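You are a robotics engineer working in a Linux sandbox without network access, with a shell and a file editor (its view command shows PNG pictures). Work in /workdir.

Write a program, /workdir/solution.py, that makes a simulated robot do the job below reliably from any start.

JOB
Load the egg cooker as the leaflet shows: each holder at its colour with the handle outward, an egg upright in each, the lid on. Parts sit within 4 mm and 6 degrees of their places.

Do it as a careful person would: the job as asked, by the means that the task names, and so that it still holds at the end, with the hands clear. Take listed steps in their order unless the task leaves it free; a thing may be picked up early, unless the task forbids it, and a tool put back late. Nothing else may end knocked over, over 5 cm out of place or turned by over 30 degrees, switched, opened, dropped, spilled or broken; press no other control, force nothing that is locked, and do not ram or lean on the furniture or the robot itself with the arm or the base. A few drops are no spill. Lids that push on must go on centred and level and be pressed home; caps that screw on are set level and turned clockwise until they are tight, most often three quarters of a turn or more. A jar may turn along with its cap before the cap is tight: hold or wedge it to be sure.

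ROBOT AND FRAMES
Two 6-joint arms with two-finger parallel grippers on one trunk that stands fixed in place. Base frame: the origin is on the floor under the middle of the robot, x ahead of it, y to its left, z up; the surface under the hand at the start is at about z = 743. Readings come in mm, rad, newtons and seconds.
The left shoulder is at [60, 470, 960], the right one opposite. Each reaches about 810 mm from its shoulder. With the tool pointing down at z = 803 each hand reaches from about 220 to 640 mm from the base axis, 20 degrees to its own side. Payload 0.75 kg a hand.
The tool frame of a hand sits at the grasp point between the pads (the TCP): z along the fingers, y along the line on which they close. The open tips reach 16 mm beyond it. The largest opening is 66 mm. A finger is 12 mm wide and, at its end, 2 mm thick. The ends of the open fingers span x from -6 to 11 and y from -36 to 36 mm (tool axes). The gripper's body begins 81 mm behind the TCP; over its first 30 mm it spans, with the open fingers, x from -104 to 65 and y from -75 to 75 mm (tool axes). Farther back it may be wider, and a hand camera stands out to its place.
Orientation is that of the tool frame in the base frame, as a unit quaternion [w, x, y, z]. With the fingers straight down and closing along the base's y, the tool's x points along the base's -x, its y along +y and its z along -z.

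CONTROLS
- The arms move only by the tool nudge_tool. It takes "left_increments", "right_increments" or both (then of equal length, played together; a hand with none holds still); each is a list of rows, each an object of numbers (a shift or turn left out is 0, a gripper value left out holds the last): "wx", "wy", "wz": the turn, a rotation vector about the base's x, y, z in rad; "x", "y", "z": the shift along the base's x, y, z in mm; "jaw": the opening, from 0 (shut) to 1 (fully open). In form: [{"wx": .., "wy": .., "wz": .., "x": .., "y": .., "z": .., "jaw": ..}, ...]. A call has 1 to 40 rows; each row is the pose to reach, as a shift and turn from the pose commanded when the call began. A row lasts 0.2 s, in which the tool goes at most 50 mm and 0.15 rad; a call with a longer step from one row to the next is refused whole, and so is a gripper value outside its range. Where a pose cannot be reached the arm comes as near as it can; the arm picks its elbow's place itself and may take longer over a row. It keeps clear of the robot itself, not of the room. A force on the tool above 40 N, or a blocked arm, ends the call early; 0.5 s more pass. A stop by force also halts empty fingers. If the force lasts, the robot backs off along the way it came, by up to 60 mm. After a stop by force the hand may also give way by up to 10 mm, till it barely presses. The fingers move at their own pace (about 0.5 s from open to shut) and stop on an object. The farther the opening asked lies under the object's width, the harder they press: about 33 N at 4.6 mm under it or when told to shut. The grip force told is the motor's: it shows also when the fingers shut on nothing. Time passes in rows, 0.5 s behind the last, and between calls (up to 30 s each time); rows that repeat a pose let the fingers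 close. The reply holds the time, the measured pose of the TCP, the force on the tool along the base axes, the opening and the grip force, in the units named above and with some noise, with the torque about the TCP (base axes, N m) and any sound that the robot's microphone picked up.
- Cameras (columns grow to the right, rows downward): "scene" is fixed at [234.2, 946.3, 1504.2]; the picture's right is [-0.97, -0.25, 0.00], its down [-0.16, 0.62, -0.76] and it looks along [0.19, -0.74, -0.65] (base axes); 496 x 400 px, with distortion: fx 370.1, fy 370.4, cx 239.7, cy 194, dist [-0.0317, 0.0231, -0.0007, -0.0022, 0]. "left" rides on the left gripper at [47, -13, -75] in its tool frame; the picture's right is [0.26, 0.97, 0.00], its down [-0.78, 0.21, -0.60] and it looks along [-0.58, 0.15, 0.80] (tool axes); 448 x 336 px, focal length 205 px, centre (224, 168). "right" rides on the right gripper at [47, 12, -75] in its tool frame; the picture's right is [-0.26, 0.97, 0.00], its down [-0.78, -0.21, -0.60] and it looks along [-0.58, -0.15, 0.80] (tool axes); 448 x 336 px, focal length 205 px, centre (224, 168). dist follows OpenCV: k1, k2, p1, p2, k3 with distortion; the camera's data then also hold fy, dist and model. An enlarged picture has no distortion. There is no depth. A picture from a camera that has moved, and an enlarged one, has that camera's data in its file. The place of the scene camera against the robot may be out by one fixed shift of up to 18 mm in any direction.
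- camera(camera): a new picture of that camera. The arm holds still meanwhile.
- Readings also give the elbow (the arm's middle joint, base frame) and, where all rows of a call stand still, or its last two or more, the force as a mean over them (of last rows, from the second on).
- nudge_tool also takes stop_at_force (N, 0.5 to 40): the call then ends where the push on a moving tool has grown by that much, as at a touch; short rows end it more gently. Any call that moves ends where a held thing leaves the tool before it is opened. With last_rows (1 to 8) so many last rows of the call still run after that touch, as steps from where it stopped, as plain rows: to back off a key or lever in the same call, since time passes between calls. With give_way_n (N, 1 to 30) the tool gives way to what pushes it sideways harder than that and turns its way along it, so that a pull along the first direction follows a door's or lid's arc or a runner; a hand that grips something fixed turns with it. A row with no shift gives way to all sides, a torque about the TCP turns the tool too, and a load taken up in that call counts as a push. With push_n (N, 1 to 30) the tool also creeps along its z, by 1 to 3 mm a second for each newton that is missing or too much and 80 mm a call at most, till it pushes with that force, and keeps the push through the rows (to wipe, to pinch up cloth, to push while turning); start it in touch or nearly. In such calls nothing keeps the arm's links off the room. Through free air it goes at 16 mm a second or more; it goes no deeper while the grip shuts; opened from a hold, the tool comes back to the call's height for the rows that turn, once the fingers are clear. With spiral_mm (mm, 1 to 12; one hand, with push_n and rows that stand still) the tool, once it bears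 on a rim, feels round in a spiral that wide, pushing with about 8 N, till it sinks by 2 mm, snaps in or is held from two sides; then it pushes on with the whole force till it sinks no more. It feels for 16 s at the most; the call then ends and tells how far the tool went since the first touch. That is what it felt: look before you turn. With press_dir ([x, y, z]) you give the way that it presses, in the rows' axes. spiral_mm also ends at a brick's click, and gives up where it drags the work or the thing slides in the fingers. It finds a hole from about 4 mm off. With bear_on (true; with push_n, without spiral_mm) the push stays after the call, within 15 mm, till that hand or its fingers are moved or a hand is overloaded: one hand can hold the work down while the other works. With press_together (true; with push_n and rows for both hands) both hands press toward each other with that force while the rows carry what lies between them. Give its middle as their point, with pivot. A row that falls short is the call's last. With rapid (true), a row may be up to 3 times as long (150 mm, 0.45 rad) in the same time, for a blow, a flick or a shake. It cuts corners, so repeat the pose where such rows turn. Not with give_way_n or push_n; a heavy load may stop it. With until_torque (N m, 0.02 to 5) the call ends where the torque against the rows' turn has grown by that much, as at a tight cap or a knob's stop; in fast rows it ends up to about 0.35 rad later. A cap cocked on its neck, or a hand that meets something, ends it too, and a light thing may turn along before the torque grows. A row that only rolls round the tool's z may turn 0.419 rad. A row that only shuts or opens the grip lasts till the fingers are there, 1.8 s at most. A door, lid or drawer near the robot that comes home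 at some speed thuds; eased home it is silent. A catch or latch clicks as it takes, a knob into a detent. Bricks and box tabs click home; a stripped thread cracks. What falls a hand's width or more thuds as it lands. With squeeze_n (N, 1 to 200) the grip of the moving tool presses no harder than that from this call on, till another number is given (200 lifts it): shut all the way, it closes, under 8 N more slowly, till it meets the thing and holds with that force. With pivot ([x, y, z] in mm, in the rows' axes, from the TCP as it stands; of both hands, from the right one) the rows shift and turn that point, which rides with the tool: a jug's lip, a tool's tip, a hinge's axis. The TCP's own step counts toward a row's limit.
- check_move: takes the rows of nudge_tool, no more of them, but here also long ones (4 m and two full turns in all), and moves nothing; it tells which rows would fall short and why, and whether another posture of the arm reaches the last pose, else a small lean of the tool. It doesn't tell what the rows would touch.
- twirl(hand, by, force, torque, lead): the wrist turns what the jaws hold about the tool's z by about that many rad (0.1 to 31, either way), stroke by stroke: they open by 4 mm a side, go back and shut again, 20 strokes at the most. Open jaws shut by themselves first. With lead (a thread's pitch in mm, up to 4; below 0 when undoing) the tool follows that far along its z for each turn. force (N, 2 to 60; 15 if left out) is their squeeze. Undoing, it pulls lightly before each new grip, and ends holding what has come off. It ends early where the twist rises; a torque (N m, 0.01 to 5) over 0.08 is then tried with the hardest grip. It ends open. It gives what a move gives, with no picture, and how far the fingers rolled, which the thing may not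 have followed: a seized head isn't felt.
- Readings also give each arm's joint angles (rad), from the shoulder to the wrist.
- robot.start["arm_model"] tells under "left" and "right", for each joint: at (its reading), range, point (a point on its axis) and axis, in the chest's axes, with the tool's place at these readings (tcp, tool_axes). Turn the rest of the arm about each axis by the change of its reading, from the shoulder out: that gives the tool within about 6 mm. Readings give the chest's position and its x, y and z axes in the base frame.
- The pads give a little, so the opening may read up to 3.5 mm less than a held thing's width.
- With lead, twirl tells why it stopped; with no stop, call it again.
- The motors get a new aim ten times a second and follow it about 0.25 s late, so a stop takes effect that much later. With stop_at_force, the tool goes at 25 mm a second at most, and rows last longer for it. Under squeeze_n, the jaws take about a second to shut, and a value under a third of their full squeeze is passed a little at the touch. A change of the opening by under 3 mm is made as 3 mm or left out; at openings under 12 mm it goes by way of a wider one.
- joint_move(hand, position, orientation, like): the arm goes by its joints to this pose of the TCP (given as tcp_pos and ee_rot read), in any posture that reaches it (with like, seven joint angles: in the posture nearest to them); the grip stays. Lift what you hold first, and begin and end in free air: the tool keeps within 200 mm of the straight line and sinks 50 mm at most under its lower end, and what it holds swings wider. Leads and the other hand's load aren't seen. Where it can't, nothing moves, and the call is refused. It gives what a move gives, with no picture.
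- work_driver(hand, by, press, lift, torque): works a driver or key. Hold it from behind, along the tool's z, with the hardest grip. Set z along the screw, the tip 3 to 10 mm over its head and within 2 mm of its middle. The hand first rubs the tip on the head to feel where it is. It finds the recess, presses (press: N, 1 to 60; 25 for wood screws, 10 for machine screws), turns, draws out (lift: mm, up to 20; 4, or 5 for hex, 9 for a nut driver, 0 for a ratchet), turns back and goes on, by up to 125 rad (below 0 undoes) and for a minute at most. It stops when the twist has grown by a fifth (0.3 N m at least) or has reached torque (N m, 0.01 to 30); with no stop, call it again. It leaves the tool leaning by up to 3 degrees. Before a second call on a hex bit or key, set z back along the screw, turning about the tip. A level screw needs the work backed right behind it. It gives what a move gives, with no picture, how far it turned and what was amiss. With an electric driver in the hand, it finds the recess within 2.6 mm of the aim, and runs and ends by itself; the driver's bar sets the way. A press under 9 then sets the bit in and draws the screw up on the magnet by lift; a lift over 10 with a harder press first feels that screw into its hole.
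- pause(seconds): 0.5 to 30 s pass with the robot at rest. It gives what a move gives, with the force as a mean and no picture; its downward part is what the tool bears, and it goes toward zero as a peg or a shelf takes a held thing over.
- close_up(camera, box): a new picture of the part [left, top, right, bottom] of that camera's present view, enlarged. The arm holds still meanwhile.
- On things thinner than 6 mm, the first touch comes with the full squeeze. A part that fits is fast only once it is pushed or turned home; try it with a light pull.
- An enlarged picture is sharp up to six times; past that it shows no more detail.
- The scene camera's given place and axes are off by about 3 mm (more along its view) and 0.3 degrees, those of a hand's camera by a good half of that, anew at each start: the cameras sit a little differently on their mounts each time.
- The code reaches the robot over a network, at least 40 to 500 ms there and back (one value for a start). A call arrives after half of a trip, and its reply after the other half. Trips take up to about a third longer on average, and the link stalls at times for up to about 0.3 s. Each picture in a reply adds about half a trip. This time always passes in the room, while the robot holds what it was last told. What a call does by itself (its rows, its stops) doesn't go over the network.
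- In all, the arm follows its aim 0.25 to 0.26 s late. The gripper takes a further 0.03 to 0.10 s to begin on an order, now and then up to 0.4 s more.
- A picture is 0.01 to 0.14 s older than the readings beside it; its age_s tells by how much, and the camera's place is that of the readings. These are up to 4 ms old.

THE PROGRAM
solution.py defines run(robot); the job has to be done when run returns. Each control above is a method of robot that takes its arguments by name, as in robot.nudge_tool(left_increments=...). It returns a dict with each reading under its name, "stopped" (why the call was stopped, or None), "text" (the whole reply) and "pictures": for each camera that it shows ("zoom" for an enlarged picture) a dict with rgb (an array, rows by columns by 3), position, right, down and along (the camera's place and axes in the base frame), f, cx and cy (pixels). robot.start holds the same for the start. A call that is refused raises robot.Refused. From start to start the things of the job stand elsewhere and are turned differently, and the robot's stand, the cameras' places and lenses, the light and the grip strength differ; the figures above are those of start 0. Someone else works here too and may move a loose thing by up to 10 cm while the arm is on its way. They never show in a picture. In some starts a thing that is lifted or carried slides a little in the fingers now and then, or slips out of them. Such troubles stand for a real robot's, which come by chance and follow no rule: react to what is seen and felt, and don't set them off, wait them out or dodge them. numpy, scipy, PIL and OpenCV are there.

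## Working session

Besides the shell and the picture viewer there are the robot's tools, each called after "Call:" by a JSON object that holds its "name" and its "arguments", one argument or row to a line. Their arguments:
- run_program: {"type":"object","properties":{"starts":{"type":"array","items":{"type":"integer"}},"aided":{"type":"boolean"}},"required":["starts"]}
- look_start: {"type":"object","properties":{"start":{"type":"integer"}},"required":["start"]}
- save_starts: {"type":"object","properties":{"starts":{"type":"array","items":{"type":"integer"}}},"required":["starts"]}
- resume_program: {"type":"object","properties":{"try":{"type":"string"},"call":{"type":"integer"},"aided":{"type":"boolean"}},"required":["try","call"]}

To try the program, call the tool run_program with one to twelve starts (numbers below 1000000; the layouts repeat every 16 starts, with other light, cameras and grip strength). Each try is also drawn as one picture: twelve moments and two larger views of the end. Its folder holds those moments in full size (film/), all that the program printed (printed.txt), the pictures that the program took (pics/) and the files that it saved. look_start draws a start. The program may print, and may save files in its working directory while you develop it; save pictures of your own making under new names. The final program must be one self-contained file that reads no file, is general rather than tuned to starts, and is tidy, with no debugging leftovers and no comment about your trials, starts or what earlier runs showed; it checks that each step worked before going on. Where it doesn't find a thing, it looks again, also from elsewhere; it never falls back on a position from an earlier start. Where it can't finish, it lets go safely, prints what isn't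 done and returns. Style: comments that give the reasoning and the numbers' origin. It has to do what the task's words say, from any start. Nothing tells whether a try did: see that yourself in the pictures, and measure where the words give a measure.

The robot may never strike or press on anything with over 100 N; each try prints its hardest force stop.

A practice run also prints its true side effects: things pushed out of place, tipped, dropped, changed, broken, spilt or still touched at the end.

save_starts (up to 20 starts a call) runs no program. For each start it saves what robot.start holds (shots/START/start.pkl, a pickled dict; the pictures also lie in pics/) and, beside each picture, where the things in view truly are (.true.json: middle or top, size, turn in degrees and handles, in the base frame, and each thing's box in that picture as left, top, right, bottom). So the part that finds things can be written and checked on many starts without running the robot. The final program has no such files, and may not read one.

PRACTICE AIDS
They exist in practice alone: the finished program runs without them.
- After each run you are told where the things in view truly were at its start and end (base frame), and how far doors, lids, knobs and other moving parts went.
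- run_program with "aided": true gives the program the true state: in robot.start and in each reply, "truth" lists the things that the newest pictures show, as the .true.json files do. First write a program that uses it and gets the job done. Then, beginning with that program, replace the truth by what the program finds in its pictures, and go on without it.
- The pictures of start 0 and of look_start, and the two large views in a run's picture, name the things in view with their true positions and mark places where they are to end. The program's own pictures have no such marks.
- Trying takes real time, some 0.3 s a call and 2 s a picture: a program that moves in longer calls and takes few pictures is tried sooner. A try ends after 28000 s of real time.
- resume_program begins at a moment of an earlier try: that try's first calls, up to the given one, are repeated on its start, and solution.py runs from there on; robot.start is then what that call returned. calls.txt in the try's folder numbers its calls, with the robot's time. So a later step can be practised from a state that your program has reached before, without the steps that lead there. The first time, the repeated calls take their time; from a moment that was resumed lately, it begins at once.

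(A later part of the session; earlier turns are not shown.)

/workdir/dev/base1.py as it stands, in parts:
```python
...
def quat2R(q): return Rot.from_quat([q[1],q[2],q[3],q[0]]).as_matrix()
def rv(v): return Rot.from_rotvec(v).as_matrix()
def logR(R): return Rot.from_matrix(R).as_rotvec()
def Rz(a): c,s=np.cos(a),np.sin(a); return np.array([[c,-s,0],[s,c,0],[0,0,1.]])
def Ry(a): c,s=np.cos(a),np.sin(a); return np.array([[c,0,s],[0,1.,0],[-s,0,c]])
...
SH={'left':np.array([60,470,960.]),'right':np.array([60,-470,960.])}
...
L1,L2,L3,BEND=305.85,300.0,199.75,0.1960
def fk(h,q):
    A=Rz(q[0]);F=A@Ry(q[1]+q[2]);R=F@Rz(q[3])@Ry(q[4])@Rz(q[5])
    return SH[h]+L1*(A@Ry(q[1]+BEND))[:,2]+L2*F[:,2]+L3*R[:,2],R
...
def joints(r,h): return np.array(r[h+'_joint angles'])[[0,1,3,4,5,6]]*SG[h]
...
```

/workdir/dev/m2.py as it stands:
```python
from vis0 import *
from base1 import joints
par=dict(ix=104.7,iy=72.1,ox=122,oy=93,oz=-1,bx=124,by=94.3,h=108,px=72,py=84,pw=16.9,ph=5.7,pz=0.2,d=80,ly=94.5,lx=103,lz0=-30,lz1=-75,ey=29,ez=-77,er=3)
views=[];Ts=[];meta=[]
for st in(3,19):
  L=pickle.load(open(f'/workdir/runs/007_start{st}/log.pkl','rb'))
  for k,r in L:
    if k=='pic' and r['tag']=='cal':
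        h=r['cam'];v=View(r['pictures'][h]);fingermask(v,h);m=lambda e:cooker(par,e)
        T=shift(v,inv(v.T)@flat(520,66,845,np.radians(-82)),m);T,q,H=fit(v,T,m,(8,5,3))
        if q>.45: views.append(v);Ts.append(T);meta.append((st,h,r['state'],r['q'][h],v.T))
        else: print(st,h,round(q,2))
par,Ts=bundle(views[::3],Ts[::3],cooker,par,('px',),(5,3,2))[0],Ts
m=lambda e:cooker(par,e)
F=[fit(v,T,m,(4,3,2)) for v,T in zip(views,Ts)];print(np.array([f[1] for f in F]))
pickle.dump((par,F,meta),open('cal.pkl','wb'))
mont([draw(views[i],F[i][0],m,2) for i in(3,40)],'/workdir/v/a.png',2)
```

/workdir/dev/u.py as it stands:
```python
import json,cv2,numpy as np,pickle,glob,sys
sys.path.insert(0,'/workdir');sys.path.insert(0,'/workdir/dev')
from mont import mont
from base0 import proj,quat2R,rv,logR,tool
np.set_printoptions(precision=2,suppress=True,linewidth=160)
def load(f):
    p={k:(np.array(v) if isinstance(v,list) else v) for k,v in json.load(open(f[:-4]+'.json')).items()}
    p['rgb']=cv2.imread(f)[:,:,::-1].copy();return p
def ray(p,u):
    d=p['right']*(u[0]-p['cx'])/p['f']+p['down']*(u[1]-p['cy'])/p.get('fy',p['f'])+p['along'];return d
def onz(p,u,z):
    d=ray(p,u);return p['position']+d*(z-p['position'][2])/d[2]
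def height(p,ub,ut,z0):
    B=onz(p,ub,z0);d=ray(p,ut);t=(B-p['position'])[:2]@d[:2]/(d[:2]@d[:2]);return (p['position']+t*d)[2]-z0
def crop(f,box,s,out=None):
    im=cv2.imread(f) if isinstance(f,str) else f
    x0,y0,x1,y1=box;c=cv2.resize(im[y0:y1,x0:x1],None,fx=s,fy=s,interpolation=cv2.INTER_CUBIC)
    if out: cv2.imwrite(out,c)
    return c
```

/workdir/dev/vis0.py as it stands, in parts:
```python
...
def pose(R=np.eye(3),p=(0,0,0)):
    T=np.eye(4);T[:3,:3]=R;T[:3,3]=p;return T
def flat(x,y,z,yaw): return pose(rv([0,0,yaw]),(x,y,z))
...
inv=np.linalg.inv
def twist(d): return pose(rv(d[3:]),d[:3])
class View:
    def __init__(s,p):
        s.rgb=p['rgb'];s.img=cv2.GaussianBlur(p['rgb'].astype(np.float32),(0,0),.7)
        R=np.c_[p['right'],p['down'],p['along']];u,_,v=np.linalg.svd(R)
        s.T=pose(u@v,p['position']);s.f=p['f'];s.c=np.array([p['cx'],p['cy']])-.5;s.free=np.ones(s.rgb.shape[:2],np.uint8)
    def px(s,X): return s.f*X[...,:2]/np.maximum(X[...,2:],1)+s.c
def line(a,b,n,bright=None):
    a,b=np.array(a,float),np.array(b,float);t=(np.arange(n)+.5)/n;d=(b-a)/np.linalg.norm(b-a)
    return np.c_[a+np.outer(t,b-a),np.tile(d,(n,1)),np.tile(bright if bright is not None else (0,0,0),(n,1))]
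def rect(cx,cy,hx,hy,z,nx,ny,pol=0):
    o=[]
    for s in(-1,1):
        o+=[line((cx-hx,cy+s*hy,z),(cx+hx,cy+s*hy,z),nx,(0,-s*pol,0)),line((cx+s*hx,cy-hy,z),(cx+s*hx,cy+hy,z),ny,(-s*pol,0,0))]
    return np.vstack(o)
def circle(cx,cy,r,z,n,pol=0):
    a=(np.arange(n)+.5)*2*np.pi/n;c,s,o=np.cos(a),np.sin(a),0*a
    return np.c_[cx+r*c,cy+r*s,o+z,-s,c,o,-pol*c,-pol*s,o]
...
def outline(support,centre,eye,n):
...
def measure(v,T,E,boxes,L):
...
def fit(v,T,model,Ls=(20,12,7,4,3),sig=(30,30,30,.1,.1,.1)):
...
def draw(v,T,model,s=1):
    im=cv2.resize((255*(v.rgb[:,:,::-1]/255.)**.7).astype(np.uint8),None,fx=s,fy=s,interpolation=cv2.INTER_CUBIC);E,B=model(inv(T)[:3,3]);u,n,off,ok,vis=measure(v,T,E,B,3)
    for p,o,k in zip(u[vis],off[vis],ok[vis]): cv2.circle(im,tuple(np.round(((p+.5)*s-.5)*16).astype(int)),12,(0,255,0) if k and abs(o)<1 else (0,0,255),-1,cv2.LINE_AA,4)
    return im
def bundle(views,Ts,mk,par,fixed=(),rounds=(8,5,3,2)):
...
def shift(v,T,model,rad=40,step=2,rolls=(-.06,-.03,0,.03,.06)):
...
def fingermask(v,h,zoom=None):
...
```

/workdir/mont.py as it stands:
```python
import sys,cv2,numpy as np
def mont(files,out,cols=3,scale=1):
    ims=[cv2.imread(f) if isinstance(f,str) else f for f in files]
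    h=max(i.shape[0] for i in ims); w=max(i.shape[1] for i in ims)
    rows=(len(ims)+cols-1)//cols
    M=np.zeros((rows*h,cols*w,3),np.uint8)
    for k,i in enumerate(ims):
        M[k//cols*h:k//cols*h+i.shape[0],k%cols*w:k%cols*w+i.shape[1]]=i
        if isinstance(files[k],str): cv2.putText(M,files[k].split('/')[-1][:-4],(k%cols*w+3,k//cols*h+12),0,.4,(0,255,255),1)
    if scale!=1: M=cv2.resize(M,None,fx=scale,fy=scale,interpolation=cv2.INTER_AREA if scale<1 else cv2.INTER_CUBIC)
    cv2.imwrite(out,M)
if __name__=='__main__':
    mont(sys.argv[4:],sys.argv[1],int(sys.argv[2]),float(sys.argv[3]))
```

View /workdir/v/a.png

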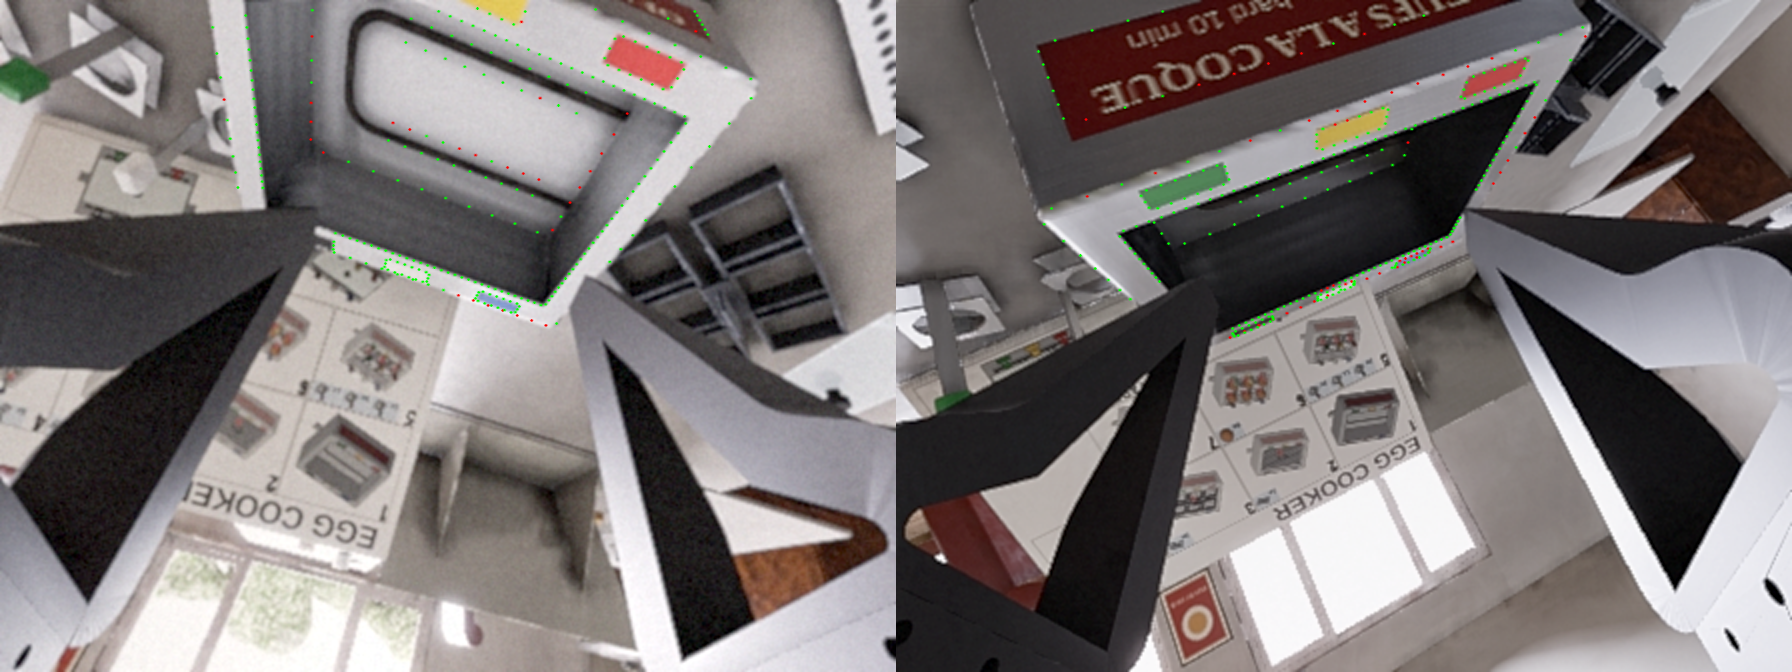

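```bash
cd /workdir/dev; export OMP_NUM_THREADS=1; sed -i 's/^par=dict.*/par=dict(ix=104.76,iy=72.8,ox=123.1,oy=94.2,oz=-2,bx=123.6,by=95,h=108,px=72,py=84.85,pw=16.45,ph=5.6,pz=0.5,d=84,ly=95.2,lx=102.7,lz0=-22,lz1=-76.7,ey=28,ez=-79,er=2.7)/' m2.py; python3 m2.py | head -1
cat > m3.py <<'E'
from vis0 import *
from base1 import *
par,F,meta=pickle.load(open('cal.pkl','rb'))
def frames(h,q):
    A=Rz(q[0]);U=A@Ry(q[1]+BEND);Fo=A@Ry(q[1]+q[2]);G=Fo@Rz(q[3]);R=G@Ry(q[4])@Rz(q[5])
    e=SH[h]+L1*U[:,2];w=e+L2*Fo[:,2]
    return np.array([[0,0,1],A[:,1],A[:,1],Fo[:,2],G[:,1],R[:,2]]),np.array([SH[h],SH[h],e,w,w,w]),R
def grav(h,q):
    ax,pt,R=frames(h,q)
    ms=[(.8,pt[0]+.7*(pt[2]-pt[0]),2),(.75,pt[2]+.6*(pt[3]-pt[2]),3),(.75,pt[3]+R@[-8,0,85],6)]
    t=np.zeros(6)
    for m,c,n in ms:
        for j in range(n): t[j]+=ax[j]@np.cross(c-pt[j],[0,0,-9.81e-3*m])
    return t
for st in(3,19):
    D={}
    for h in('left','right'):
        d=[];prev=None
        for f,(s,hh,state,qc,Tc) in zip(F,meta):
            if s!=st or hh!=h: continue
            q=joints(state,h);p,R=fk(h,q)
            if not d: M=inv(pose(quat2R(state[h+'_ee_rot']),state[h+'_tcp_pos']))@Tc
            d.append((q,inv(f[0]),grav(h,q),np.sign(q-prev) if prev is not None else 0*q,qc,p-state[h+'_tcp_pos']));prev=q
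        D[h]=(d,M);print(h,'fk resid',np.std([x[5] for x in d],0),np.mean([x[5] for x in d],0),M[:3,3])
    for use in ((),('off',),('off','g'),('off','g','sg'),('off','g','sg','dir')):
        def res(x,full=False):
            out=[];C=flat(520+x[0],66+x[1],845+x[2],np.radians(-82+x[3]))
            for k,h in enumerate(D):
                y=x[5+30*k:35+30*k].reshape(5,6);d,M=D[h]
                for q,Tco,g,dr,qc,_ in d:
                    dq=np.radians(('off' in use)*y[0]+('g' in use)*y[1]*g+('sg' in use)*y[2]*np.tanh(g/.05)*[0,0,0,1,1,1]+('dir' in use)*y[3]*dr)
                    p,R=fk(h,q+dq);Tco=Tco.copy();Tco[:3,3]*=1+x[4]/100
                    Tt=C@Tco@inv(M@twist(y[4]*[1,1,1,.002,.002,.002]))
                    out.append(np.r_[Tt[:3,3]-p,np.degrees(logR(Tt[:3,:3]@R.T))])
            out=np.array(out)
            return out if full else np.r_[(out*[1,1,1,4,4,4]).ravel(),x*.1]
        x=least_squares(res,np.zeros(65),max_nfev=8).x;o=res(x,True)
        print(st,use,'cooker',x[:5],'rms L',np.sqrt((o[:30]**2).mean(0)),'R',np.sqrt((o[30:]**2).mean(0)))
        if len(use)in(2,4): print(np.hstack([x[5:35].reshape(5,6),x[35:].reshape(5,6)]))
E
python3 m3.py
```

```text
{'ix': 104.77, 'iy': 72.84, 'ox': 123.14, 'oy': 94.21, 'oz': -2.02, 'bx': 123.54, 'by': 94.87, 'h': 108.09, 'px': 72.0, 'py': 84.86, 'pw': 16.45, 'ph': 5.58, 'pz': 0.53, 'd': 81.89, 'ly': 95.17, 'lx': 102.74, 'lz0': -25.65, 'lz1': -76.76, 'ey': 33.04, 'ez': -78.47, 'er': 6.15}
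left fk resid [0.27 0.29 0.32] [ 0.07  0.02 -0.03] [ 48.98 -12.19 -75.06]
right fk resid [0.35 0.32 0.41] [0.02 0.   0.04] [ 47.76  13.46 -76.73]
3 () cooker [-0.59 -2.36 -1.4  -0.64 -3.34] rms L [2.27 1.48 1.06 0.94 1.1  0.75] R [2.03 1.8  1.26 0.48 0.46 0.4 ]
3 ('off',) cooker [-2.29  0.13  2.7  -0.12 -2.93] rms L [0.55 0.45 0.42 0.12 0.14 0.11] R [0.45 0.37 0.52 0.09 0.1  0.05]
3 ('off', 'g') cooker [-1.95  0.02  2.77 -0.14 -2.96] rms L [0.53 0.4  0.43 0.11 0.14 0.1 ] R [0.42 0.37 0.49 0.09 0.11 0.05]
[[-0.61  0.38 -0.42  2.37 -0.7  -1.89  0.67  0.28  0.06 -1.23 -0.75  2.3 ]
 [ 0.   -0.    0.11 -0.88  0.18  1.48 -0.   -0.01 -0.13  0.03  0.2   0.9 ]
 [-0.   -0.   -0.    0.   -0.    0.   -0.   -0.    0.    0.   -0.    0.  ]
 [ 0.    0.   -0.   -0.   -0.   -0.   -0.   -0.   -0.    0.    0.   -0.  ]
 [-1.08  2.69 -1.07 -1.15  0.02 -0.12  1.67 -0.4   0.2  -2.07 -0.08  0.07]]
3 ('off', 'g', 'sg') cooker [-1.94  0.02  2.76 -0.14 -2.96] rms L [0.53 0.4  0.43 0.11 0.14 0.1 ] R [0.42 0.37 0.49 0.09 0.11 0.05]
3 ('off', 'g', 'sg', 'dir') cooker [-1.97 -0.05  2.76 -0.14 -3.  ] rms L [0.51 0.39 0.42 0.12 0.14 0.1 ] R [0.43 0.36 0.46 0.08 0.1  0.04]
[[-0.62  0.41 -0.3   2.37 -0.49 -1.89  0.67  0.37  0.13 -1.23 -0.38  2.31]
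 [ 0.   -0.    0.08 -0.67  0.31 -0.5  -0.   -0.02 -0.14 -0.13  0.27 -0.64]
 [-0.   -0.   -0.   -0.03 -0.23  0.12  0.   -0.   -0.    0.04 -0.39  0.08]
 [-0.    0.01  0.01 -0.01  0.03 -0.01  0.    0.01 -0.01  0.03  0.01  0.03]
 [-1.07  2.66 -0.98 -1.17  0.04 -0.11  1.69 -0.44  0.35 -2.1  -0.01  0.11]]
left fk resid [0.3  0.32 0.43] [ 0.05  0.1  -0.03] [ 48.93 -12.17 -75.2 ]
right fk resid [0.34 0.31 0.37] [-0.03  0.02 -0.01] [ 47.45  13.13 -76.59]
19 () cooker [-0.57 -2.31 -2.05 -0.58 -2.95] rms L [2.13 1.67 1.45 1.   1.16 0.77] R [2.   1.75 1.29 0.47 0.44 0.4 ]
19 ('off',) cooker [-3.05 -0.17  3.77 -0.05 -2.61] rms L [0.94 0.44 0.82 0.27 0.32 0.15] R [0.37 0.35 0.32 0.06 0.1  0.05]
19 ('off', 'g') cooker [-2.39 -0.88  3.53 -0.11 -2.62] rms L [0.98 0.43 0.74 0.28 0.31 0.15] R [0.37 0.34 0.32 0.06 0.09 0.04]
[[-0.74  0.67  0.27  2.42 -0.44 -2.06  0.64  0.01 -0.52 -1.21 -0.71  2.59]
 [ 0.   -0.03 -0.15 -0.45  0.02 -1.38 -0.    0.    0.06  0.15  0.14 -0.14]
 [ 0.   -0.    0.   -0.    0.    0.   -0.   -0.    0.   -0.    0.   -0.  ]
 [ 0.    0.   -0.    0.    0.    0.    0.    0.   -0.   -0.   -0.    0.  ]
 [-3.05  3.24 -3.12  0.96 -1.36 -0.92  0.55 -1.06  2.58 -1.18  0.47  0.65]]
19 ('off', 'g', 'sg') cooker [-2.4  -0.84  3.49 -0.11 -2.61] rms L [0.99 0.44 0.74 0.27 0.3  0.15] R [0.37 0.33 0.32 0.06 0.09 0.05]
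19 ('off', 'g', 'sg', 'dir') cooker [-2.34 -1.03  3.57 -0.12 -2.66] rms L [0.97 0.45 0.73 0.27 0.3  0.16] R [0.37 0.33 0.31 0.06 0.09 0.04]
[[-0.74  0.79  0.35  2.41 -1.06 -2.03  0.63 -0.02 -0.43 -1.21 -0.43  2.61]
 [ 0.   -0.04 -0.19  0.68 -0.07  1.32  0.    0.    0.05  0.5   0.16  0.2 ]
 [ 0.    0.   -0.   -0.13  0.66 -0.18 -0.    0.   -0.   -0.05 -0.29 -0.05]
 [-0.01  0.02  0.01  0.03  0.01 -0.02  0.   -0.01 -0.01  0.01 -0.   -0.  ]
 [-3.03  3.34 -3.15  0.87 -1.35 -0.92  0.53 -1.14  2.77 -1.2   0.44  0.63]]
```

```bash
cd /workdir/dev; export OMP_NUM_THREADS=1; cat > m4.py <<'E'
from vis0 import *
from base1 import *
def boxedges(lo,hi,n=(6,6,6)):
    o=[]
    for a in range(3):
        b,c=(a+1)%3,(a+2)%3
        for u in(lo,hi):
            for w in(lo,hi):
                p=np.zeros(3);p[b]=u[b];p[c]=w[c];q=p.copy();p[a]=lo[a];q[a]=hi[a]
                if n[a]: o.append(line(p,q,n[a]))
    return np.vstack(o)
def rbox(c,h,r): return lambda N:np.array(c)+np.sign(N)*(np.array(h)-r)+r*N
def cyl(R,z0,z1,r):
    return lambda N:np.c_[(R-r)*N[:,:2]/np.linalg.norm(N[:,:2],axis=1)[:,None],np.where(N[:,2]>0,z1-r,z0+r)]+r*N
def guard(p,eye):
    f=(-p['fx'],-p['fy'],p['z'],p['fx'],p['fy'],p['top'])
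    E=[rect(0,0,100,p['y'],p['z'],24,16,1),boxedges(f[:3],f[3:],(8,0,4))]+[circle((i-8)*p['dx'],(j-5.5)*p['dy'],p['r'],p['z'],4,-1) for i in range(0,17,2) for j in (0,2,4,7,9,11)]
    return np.vstack(E),[f]
def grid(p,eye):
    B=[(-p['fx'],-p['fy'],p['bz'],p['fx'],p['fy'],p['top']),(-p['bx'],-p['by'],p['bz0'],p['bx'],p['by'],p['bz'])];E=[boxedges(B[0][:3],B[0][3:],(8,0,4)),rect(0,0,p['bx'],p['by'],p['bz'],8,4)];c,w,h=p['c'],p['w'],p['h']
    for j in(-1,1):
        y=j*p['cy'];E+=[rect(0,y,70+c+w,c+w,h,24,8),rect(0,y,70+c+w,c+w,0,24,8,-1)]
        for s in(-1,1): B.append((-70-c-w,y+s*(c+w/2)-w/2,0,70+c+w,y+s*(c+w/2)+w/2,h))
        for i in(-1,0,1):
            E+=[rect(70*i,y,c,c,h,6,6),rect(70*i,y,c,c,0,6,6,1)]
            for s in(-1,1): B.append((70*i+s*(c+w/2)-w/2,y-c,0,70*i+s*(c+w/2)+w/2,y+c,h))
    return np.vstack(E),B
def lid(p,eye):
    E=[line((-114,s*p['y'],z),(114,s*p['y'],z),24) for s in(-1,1) for z in [p['z0'] if s*eye[1]>58 else p['z']]]+[line((s*114,-58,z),(s*114,58,z),14) for s in(-1,1) for z in [p['z0'] if s*eye[0]>114 else p['z']]]
    E+=[outline(cyl(p['r'],p['k0'],32,p['rr']),np.array([0,0,27.]),eye,24)]+[rect(s*p['rx'],0,p['rw'],p['ry'],p['rz'],2,10,1) for s in(-1,1)]
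    return np.vstack(E),[]
def holder(p,eye):
    st=(-p['sx'],p['sy0'],1,p['sx'],p['sy1'],p['k0'])
    E=[rect(0,0,25,25,p['z'],10,10,1),rect(0,0,25,25,p['z0'],8,8,1),circle(0,0,p['r'],p['z'],24,-1),boxedges(st[:3],st[3:],(0,0,8)),outline(rbox((0,p['ky'],(p['k0']+p['k1'])/2),(p['kx'],p['kw'],(p['k1']-p['k0'])/2),p['kr']),np.array([0,28,103.]),eye,24)]
    return np.vstack(E),[st,(-25,-25,p['z']-1,25,25,p['z']),(-p['kx']+1,p['ky']-p['kw']+1,p['k0']+1,p['kx']-1,p['ky']+p['kw']-1,p['k1']-1)]
OFF={'left':np.radians([-.61,.38,-.3,2.37,-.6,-1.89]),'right':np.radians([.67,.28,-.2,-1.23,-.65,2.3])}
def getviews(tagf):
    V=[]
    for st in(3,19):
        L=pickle.load(open(f'/workdir/runs/007_start{st}/log.pkl','rb'));TT={t['name']:t for t in L[0][1]['truth']}
        for k,r in L:
            if k=='zoom' and tagf(r['tag']):
                v=View(r['pictures']['zoom']);t=TT[r['tag']];W=flat(*t['centre'][:2],738,np.radians(t['yaw']))
                if 'egg holder' in r['tag']: W=W@pose(p=(0,-5,0))
                if r['cam']=='scene': v.T[:3,3]-=[7,3,14] if st==3 else 0
                else:
                    h=r['cam'];fingermask(v,h);q=joints(r['state'],h);a=fk(h,q);b=fk(h,q+OFF[h]);v.T=pose(b[1],b[0])@inv(pose(a[1],a[0]))@v.T
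                V.append((v,inv(v.T)@W))
    return V
if __name__=='__main__':
  ims=[]
  for tag,mk,par,fixed in(('guard',guard,dict(y=69,z=10,top=34,fx=20,fy=2,dx=11.4,dy=11.1,r=2.9),('top',)),('grid',grid,dict(fx=20,fy=2,top=52,bx=28,by=12,bz=26,bz0=22,c=27,w=2.5,h=24,cy=39),('bz0',)),('lid',lid,dict(y=58,z=8,z0=4,r=11,k0=22,rr=2,rx=98,rw=2,ry=48,rz=3),()),('egg holder',holder,dict(z=17,z0=1.5,r=19,sx=6,sy0=23.5,sy1=25.5,ky=29,kx=9,kw=6,k0=92,k1=114,kr=3),('k1',))):
    V=getviews(lambda t:tag in t);m=lambda e:mk(par,e);vs=[];Ts=[]
    for v,T in V:
        T=shift(v,T,m,60,3,(0,));T,q,H=fit(v,T,m,(10,6,4),(10,10,10,.02,.02,.02));vs.append(v);Ts.append(T)
    par,Ts=bundle(vs,Ts,mk,par,fixed,(6,4,3,2));m=lambda e:mk(par,e)
    print([round(float(fit(v,T,m,(3,))[1]),2) for v,T in zip(vs,Ts)])
    ims+=[draw(vs[i],Ts[i],m,1.25) for i in ((0,) if tag in('guard','lid') else (0,4))]
  mont(ims,'/workdir/v/a.png',3)
E
python3 m4.py
```

```text
{'y': 69.13, 'z': 11.11, 'top': 34.0, 'fx': 21.44, 'fy': 1.75, 'dx': 11.17, 'dy': 10.6, 'r': 2.73}
[0.5, 0.46, 0.46, 0.49, 0.47]
{'fx': 21.86, 'fy': 1.73, 'top': 53.02, 'bx': 28.32, 'by': 11.87, 'bz': 29.87, 'bz0': 22.0, 'c': 26.68, 'w': 3.22, 'h': 25.07, 'cy': 38.56}
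[0.52, 0.62, 0.62, 0.61, 0.71, 0.58]
{'y': 57.82, 'z': 8.85, 'z0': 6.47, 'r': 10.76, 'k0': 18.81, 'rr': 2.76, 'rx': 97.46, 'rw': 3.05, 'ry': 50.09, 'rz': 5.68}
[0.95, 0.98, 0.91, 0.97, 0.77, 0.93]
{'z': 21.78, 'z0': 4.13, 'r': 19.31, 'sx': 5.8, 'sy0': 22.61, 'sy1': 25.06, 'ky': 28.31, 'kx': 8.94, 'kw': 5.93, 'k0': 88.05, 'k1': 114.0, 'kr': 3.14}
[0.83, 0.82, 0.83, 0.9, 0.82, 0.91, 0.86, 0.88, 0.96, 0.89, 0.86, 0.76, 0.79, 0.8, 0.86, 0.81, 0.83, 0.95, 0.81, 0.92]
```

View /workdir/v/a.png

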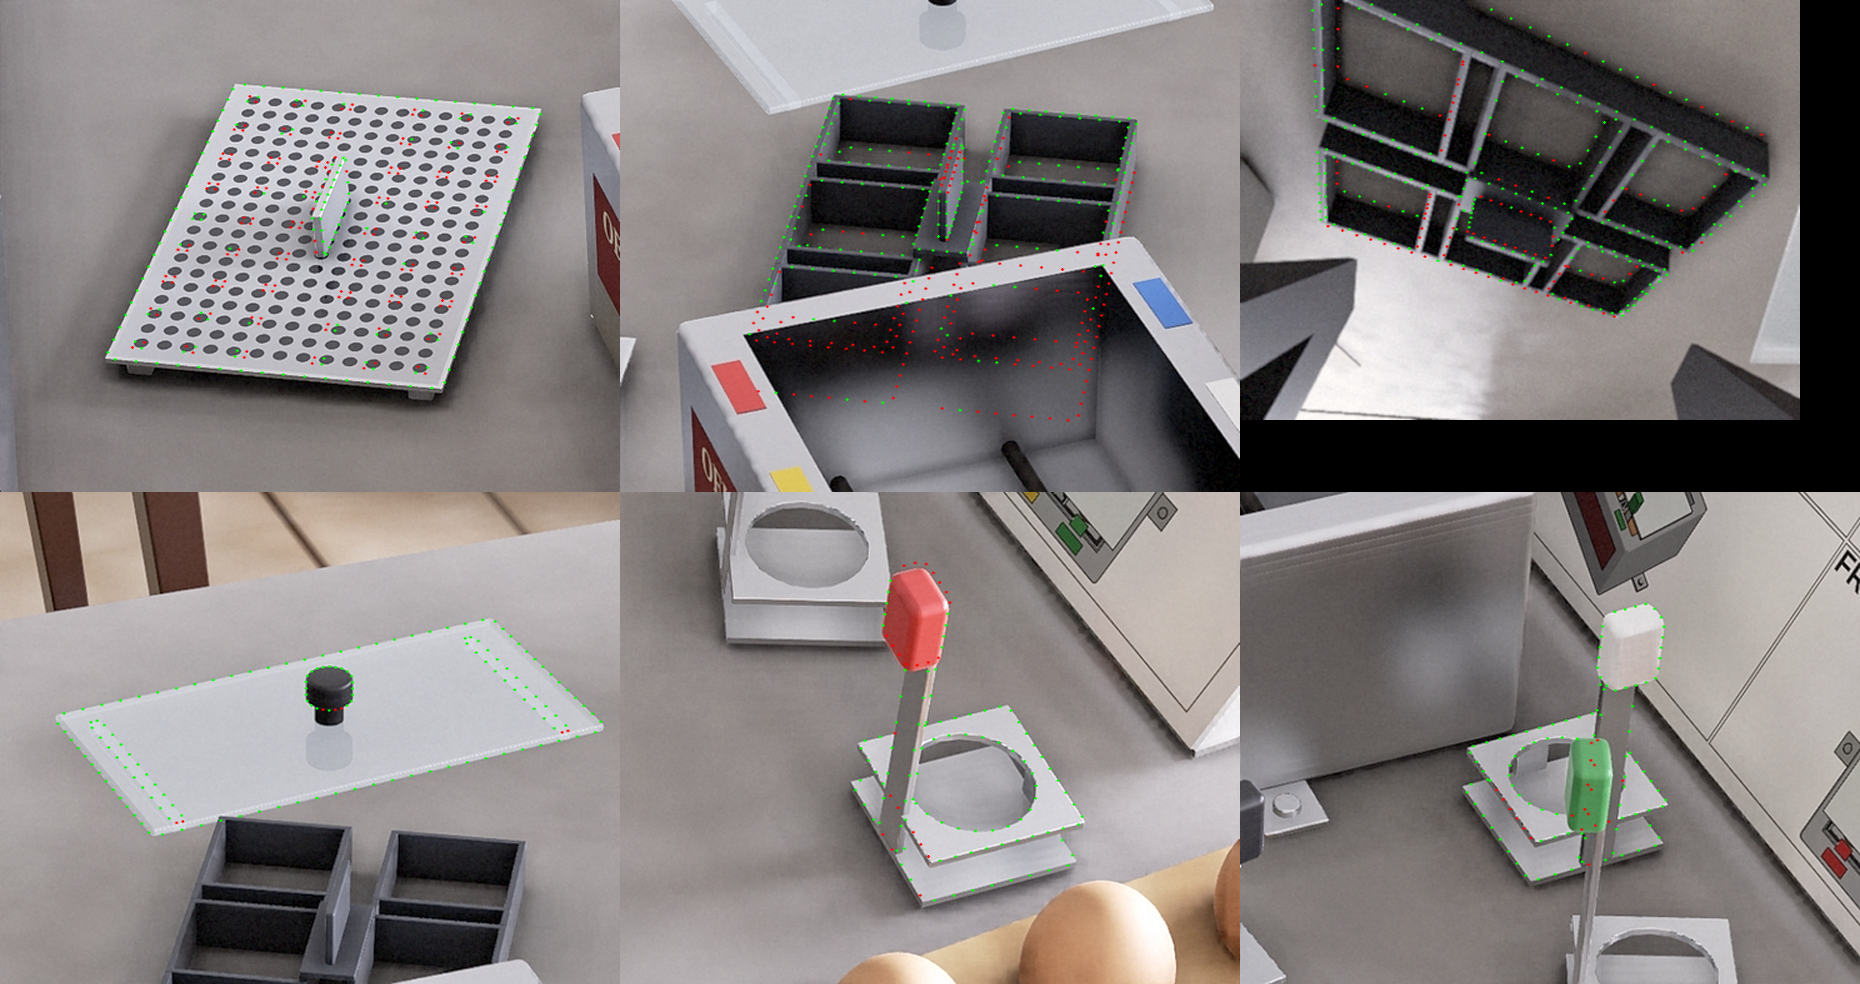

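```bash
cd /workdir/dev; export OMP_NUM_THREADS=1; cat > m5.py <<'E'
from m4 import *
def guard(p,eye):
    f=(-p['fx'],-p['fy'],p['z'],p['fx'],p['fy'],p['top'])
    E=[rect(0,0,100,p['y'],p['z'],24,16,1),boxedges(f[:3],f[3:],(8,0,4))]+[circle((i-8.5)*p['dx']+p['x0'],(j-5.5)*p['dy']+p['y0'],p['r'],p['hz'],4,-1) for i in (0,2,4,6,11,13,15,17) for j in (0,2,4,7,9,11)]
    return np.vstack(E),[f]
def holder(p,eye):
    E=[rect(0,0,25,25,p['z'],10,10,1),rect(0,0,25,25,p['z0'],8,8,1),circle(0,0,p['r'],p['z'],24,-1)]
    for sx in(-1,1):
        sy=-np.sign(sx*eye[0]*(eye[1]-26));E.append(line((sx*p['sx'],p['s0']+sy*p['st'],24),(sx*p['sx'],p['s1']+sy*p['st'],84),12))
    Q=rv([-p['lean']/57.3,0,0]);c=np.array([0,p['ky'],p['kz']]);b=rbox((0,0,0),(p['kx'],p['kw'],p['kh']),p['kr'])
    E.append(outline(lambda N:c+b(N@Q)@Q.T,np.array([0,28,103.]),eye,24))
    h=np.array([p['kx'],p['kw'],p['kh']])-1.6
    return np.vstack(E),[(-25,-25,p['z']-1,25,25,p['z']),np.r_[c-h,c+h],(-5,24,20,5,26,88)]
def eggpts(p):
    t=np.linspace(0,np.pi,60);z=p['H']/2*(1-np.cos(t));r=p['R']*np.sin(t)**p['e']*(1+p['k']*np.cos(t));return r,z
def egg(p,eye):
    r,z=eggpts(p)
    def sup(N):
        n=np.linalg.norm(N[:,:2],axis=1);i=(np.outer(n,r)+np.outer(N[:,2],z)).argmax(1);return np.c_[N[:,:2]*(r[i]/n)[:,None],z[i]]
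    return outline(sup,np.array([0,0,27.]),eye,48),[]
ims=[]
for tag,mk,par,fixed in(('guard',guard,dict(y=69,z=11,hz=11,top=34,fx=22,fy=2,dx=10.6,dy=10.6,r=2.9,x0=0,y0=0),('top',)),('egg holder',holder,dict(z=20,z0=2,r=19.3,sx=6,s0=24.5,s1=28,st=1,ky=28.5,kx=9,kw=6,kz=101,kh=13,kr=3,lean=3),('z0',))):
    V=getviews(lambda t:tag in t);m=lambda e:mk(par,e);vs=[];Ts=[]
    for v,T in V:
        T=shift(v,T,m,20,2,(0,));T,q,H=fit(v,T,m,(6,4),(10,10,10,.02,.02,.02));vs.append(v);Ts.append(T)
    par,Ts=bundle(vs,Ts,mk,par,fixed,(6,4,3,2));m=lambda e:mk(par,e)
    print([round(float(fit(v,T,m,(3,))[1]),2) for v,T in zip(vs,Ts)])
    ims+=[draw(vs[i],Ts[i],m,1.25) for i in ((0,) if tag in('guard','lid') else (2,))]
v=View(load('/workdir/runs/003_start3/pics/010_zoom.png'));v.T[:3,3]-=[7,3,14];par=dict(H=57,R=21.3,k=.12,e=1);m=lambda e:egg(par,e);Ts=[]
for c in((582,-388),(647,-375),(660,-439),(712,-362),(725,-426)):
    T=shift(v,inv(v.T)@flat(*c,744,0),m,30,2,(0,));T=fit(v,T,m,(6,4),(10,10,.1,.001,.001,.001))[0];Ts.append(T);print((v.T@T)[:3,3]-[*c,744])
def res(x): 
    o=[]
    for i,T in enumerate(Ts):
        E,B=egg(dict(H=x[0],R=x[1],k=x[2],e=x[3]),inv(T)[:3,3]);u,n,off,ok,vis=measure(v,T@pose(p=(*x[4+2*i:6+2*i],0)),E,B,4);o.append(off)
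    return np.concatenate(o)
r=least_squares(res,np.r_[57,21.3,.12,1,np.ones(10)*.3],loss='cauchy',diff_step=.02);print(r.x[:4],np.median(np.abs(r.fun)))
par=dict(zip('HRke',r.x));ims.append(draw(v,Ts[2]@pose(p=(*r.x[8:10],0)),m,1.25))
mont(ims,'/workdir/v/a.png',3)
E
python3 m5.py; python3 -c "
from u import *
mont([crop(glob.glob('/workdir/runs/006_start%d/pics/01*scene.png'%s)[0],(0,0,496,400),1.9) for s in (3,0)],'/workdir/v/b.png',2)"
```

```text
{'y': 69.15, 'z': 13.04, 'hz': 13.1, 'top': 34.0, 'fx': 21.53, 'fy': 1.89, 'dx': 10.53, 'dy': 10.59, 'r': 2.42, 'x0': -0.22, 'y0': 0.06}
[0.57, 0.49, 0.55, 0.52, 0.52]
{'z': 19.6, 'z0': 2.0, 'r': 19.3, 'sx': 5.8, 's0': 24.81, 's1': 23.58, 'st': 0.01, 'ky': 26.73, 'kx': 9.12, 'kw': 5.95, 'kz': 97.65, 'kh': 12.97, 'kr': 3.3, 'lean': -1.41}
[0.92, 0.83, 0.86, 0.93, 0.85, 0.93, 0.88, 0.87, 0.9, 0.87, 0.85, 0.77, 0.71, 0.84, 0.91, 0.88, 0.89, 0.94, 0.86, 0.9]
[ 4.31 -2.32 -0.93]
[ 4.08 -1.98 -0.99]
[ 4.05 -3.02 -0.61]
[ 3.28 -2.36 -0.13]
[ 3.77 -2.63 -0.73]
[56.97 21.37  0.15  1.07] 0.304988073201356
```

View /workdir/v/a.png

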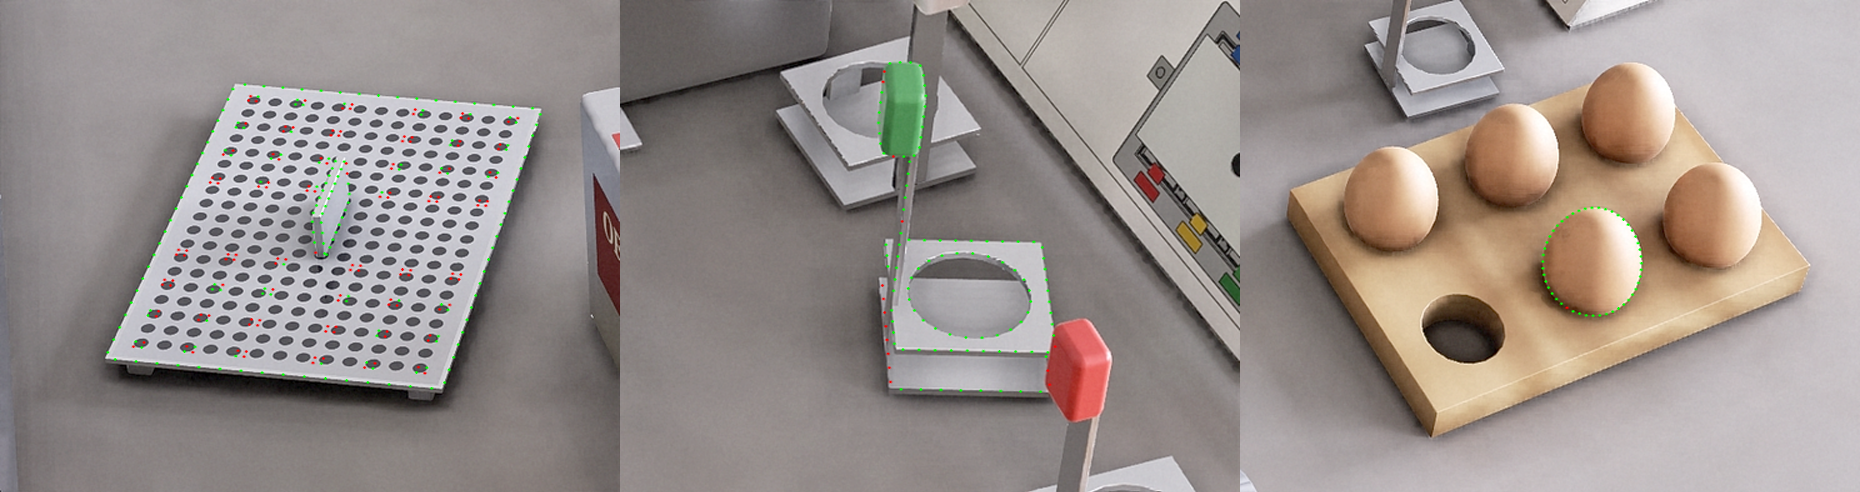

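View /workdir/v/b.png

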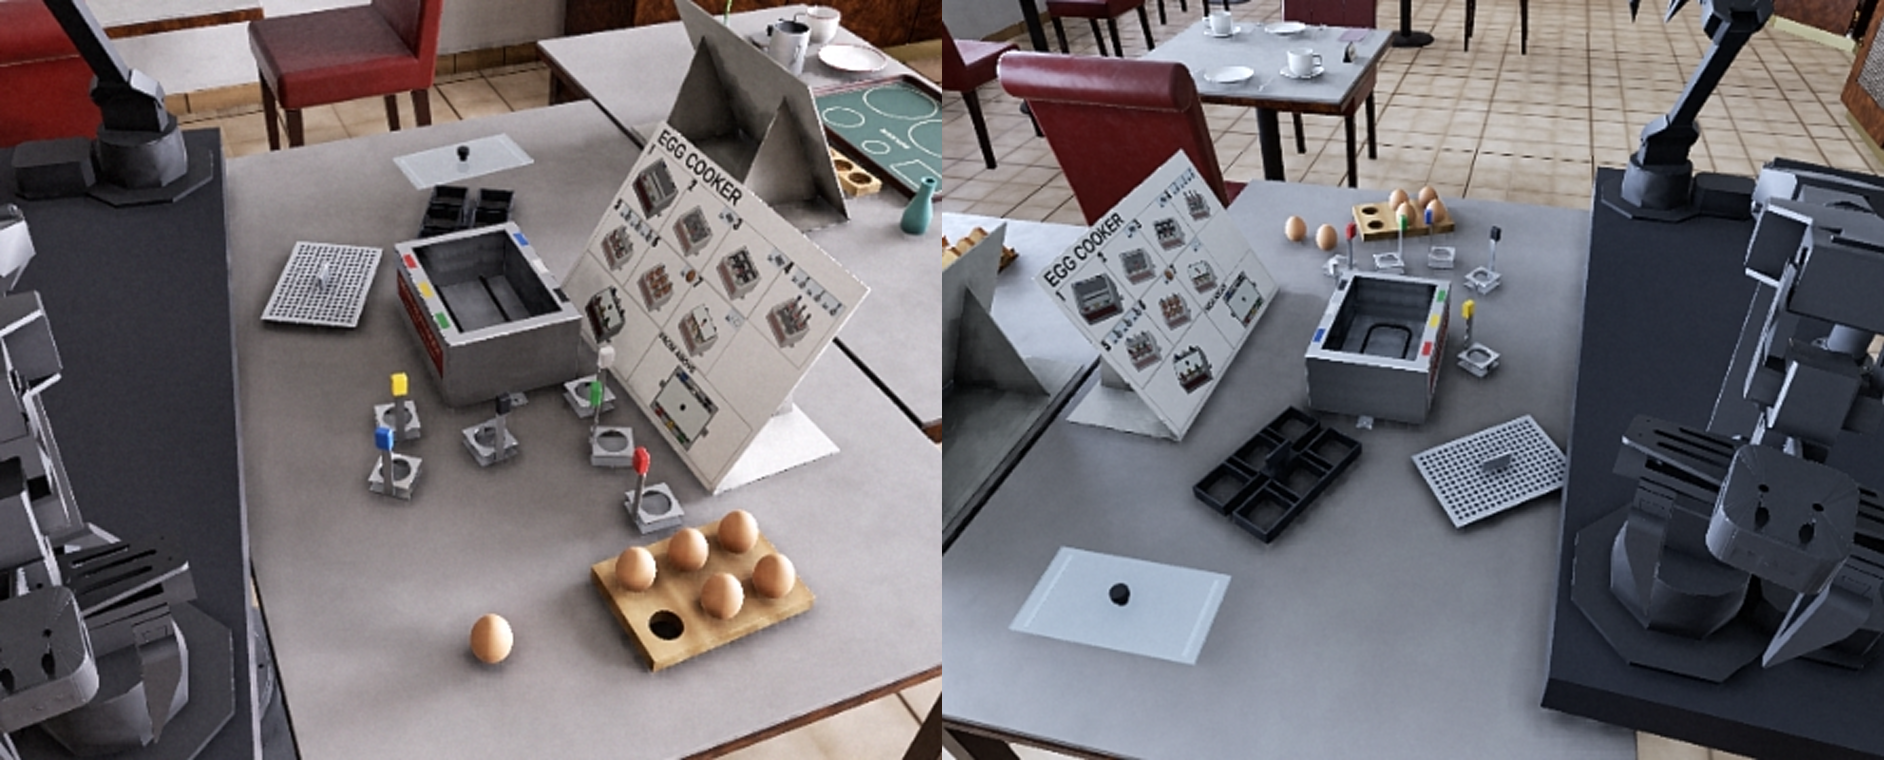

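```bash
cd /workdir/dev; export OMP_NUM_THREADS=1; cat > m6.py <<'E'
from m4 import *
p=load(glob.glob('/workdir/runs/006_start3/pics/01*scene.png')[0]);p['position']=p['position']-[11,0,14]
print('ped3',[onz(p,np.array(u)/1.9,833) for u in((219,128),(243,600))],[onz(p,np.array(u)/1.9,738) for u in((252,560),(298,758),(228,159),(592,101),(942,665),(640,755))])
a=onz(p,np.array((713,491))/1.9,738);b=onz(p,np.array((612,368))/1.9,738);d=(b-a)/np.linalg.norm(b-a);print(a,d)
r=ray(p,np.array((868,290))/1.9);t=p['position']+r*((a-p['position'])@d)/(r@d);print('top',t,t-a);print(np.linalg.norm(onz(p,np.array((665,120))/1.9,t[2])-t))
p=load(glob.glob('/workdir/runs/006_start0/pics/01*scene.png')[0])
print('ped0',[onz(p,(np.array(u)-[942,0])/1.9,833) for u in((1597,168),(1549,679))])
a=onz(p,np.array((1180-942,440))/1.9,743);b=onz(p,np.array((1279-942,291))/1.9,743);d=(b-a)/np.linalg.norm(b-a);print(a,b,np.linalg.norm(b-a))
r=ray(p,np.array((1031-942,278))/1.9);t=p['position']+r*((a-p['position'])@d)/(r@d);print('top',t,t-a)
# rectified guard
src=open('m5.py').read();exec(src[src.index('def guard'):src.index('def eggpts')])
v,T=getviews(lambda t:'guard' in t)[0];m=lambda e:(rect(0,0,100,69,11,24,16,1),[]);T=fit(v,shift(v,T,m,20,2,(0,)),m,(6,4),(10,10,10,.003,.003,.02))[0]
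xx,yy=np.meshgrid(np.arange(-98,98,.25),np.arange(-67,67,.25));im=cv2.remap(v.img,v.px(ap(T,np.dstack([xx,yy,0*xx+11]))).astype(np.float32),None,1).mean(2)
n,l,st,c=cv2.connectedComponentsWithStats((im<100).astype(np.uint8));k=(st[:,4]>250)&(st[:,4]<600);c=c[k]/4-[98,67]
print(np.sqrt(np.median(st[k,4])/np.pi)/4,np.sort(c[c[:,1]<c[:,1].min()+3,0]),np.sort(c[c[:,0]<c[:,0].min()+3,1]))
par=dict(z=20,z0=2,r=19.3,sx=6,s0=24.5,s1=25,st=.75,ky=28.5,kx=9,kw=6,kz=101,kh=13,kr=3,lean=0);names=[k for k in par if k!='z0']
V=[x for x in getviews(lambda t:'egg holder' in t)];Ts=[];vs=[]
for v,T in V:
    m=lambda e:holder(par,e);T=shift(v,T,m,20,2,(0,));T=fit(v,T,m,(6,4),(10,10,2,.002,.002,.02))[0];vs.append(v);Ts.append(T)
for L in(6,4,3,2,2):
    obs=[]
    for v,T in zip(vs,Ts):
        eye=inv(T)[:3,3];E,B=holder(par,eye);u,n,off,ok,vis=measure(v,T,E,B,L)
        obs.append((E[ok,:3],np.array([(holder(dict(par,**{k:par[k]+.01}),eye)[0]-E)[ok,:3]/.01 for k in names]),n[ok],(u+n*off[:,None])[ok]))
    K=len(names);S=np.array([5,5,2,.002,.002,.03])
    res=lambda x:np.concatenate([((tg-v.px(ap(T@twist(x[K+6*i:K+6*i+6]*S),P+np.tensordot(x[:K],dE,1))))*n).sum(1) for i,(v,T,(P,dE,n,tg)) in enumerate(zip(vs,Ts,obs))]+[np.repeat(x[K:],20)*.3,x[:K]*.05])
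    x=least_squares(res,np.zeros(K+6*len(vs)),loss='cauchy',f_scale=L/4,max_nfev=10).x
    for k,d in zip(names,x): par[k]+=d
    Ts=[T@twist(x[K+6*i:K+6*i+6]*S*[1,1,.3,0,0,1]) for i,T in enumerate(Ts)]
print({k:round(float(v),2) for k,v in par.items()})
m=lambda e:holder(par,e)
mont([draw(vs[i],fit(vs[i],Ts[i],m,(3,),(3,3,2,.002,.002,.02))[0],m,2.4)[120:900,300:900] for i in (0,2,5)],'/workdir/v/a.png',3)
E
python3 m6.py
```

```text
ped3 [array([173.09, 603.14, 833.  ]), array([ 174.84, -392.29,  833.  ])] [array([ 176.85, -265.35,  738.  ]), array([ 208.57, -511.48,  738.  ]), array([176.29, 669.8 , 738.  ]), array([894.86, 765.88, 738.  ]), array([ 860.08, -540.17,  738.  ]), array([ 525.78, -572.22,  738.  ])]
[ 724.13 -269.1   738.  ] [-0.19  0.98 -0.  ]
top [ 867.7  -240.86  994.38] [143.58  28.24 256.38]
426.57314167516074
ped0 [array([ 182.07, -601.9 ,  833.  ]), array([174.98, 592.93, 833.  ])]
[735.65 319.29 743.  ] [742.6  -88.77 743.  ] 408.1249082357824
top [ 889.15  321.91 1005.47] [153.5    2.62 262.47]
2.7112670348117534 [-88.31 -78.47 -68.69 -58.83 -49.03 -39.23 -29.46 -19.65  -9.91  -0.08   9.68  19.57  29.32  39.03  48.9   58.62  68.51  78.25  88.05] [-57.57 -47.95 -38.45 -28.93 -19.39  -9.76  -0.23   9.29  18.88  28.41  37.96  47.47  57.04]
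{'z': 20.16, 'z0': 2.0, 'r': 19.43, 'sx': 5.8, 's0': 24.06, 's1': 23.88, 'st': 1.25, 'ky': 28.52, 'kx': 8.93, 'kw': 5.84, 'kz': 99.15, 'kh': 12.85, 'kr': 2.8, 'lean': 0.0}
```

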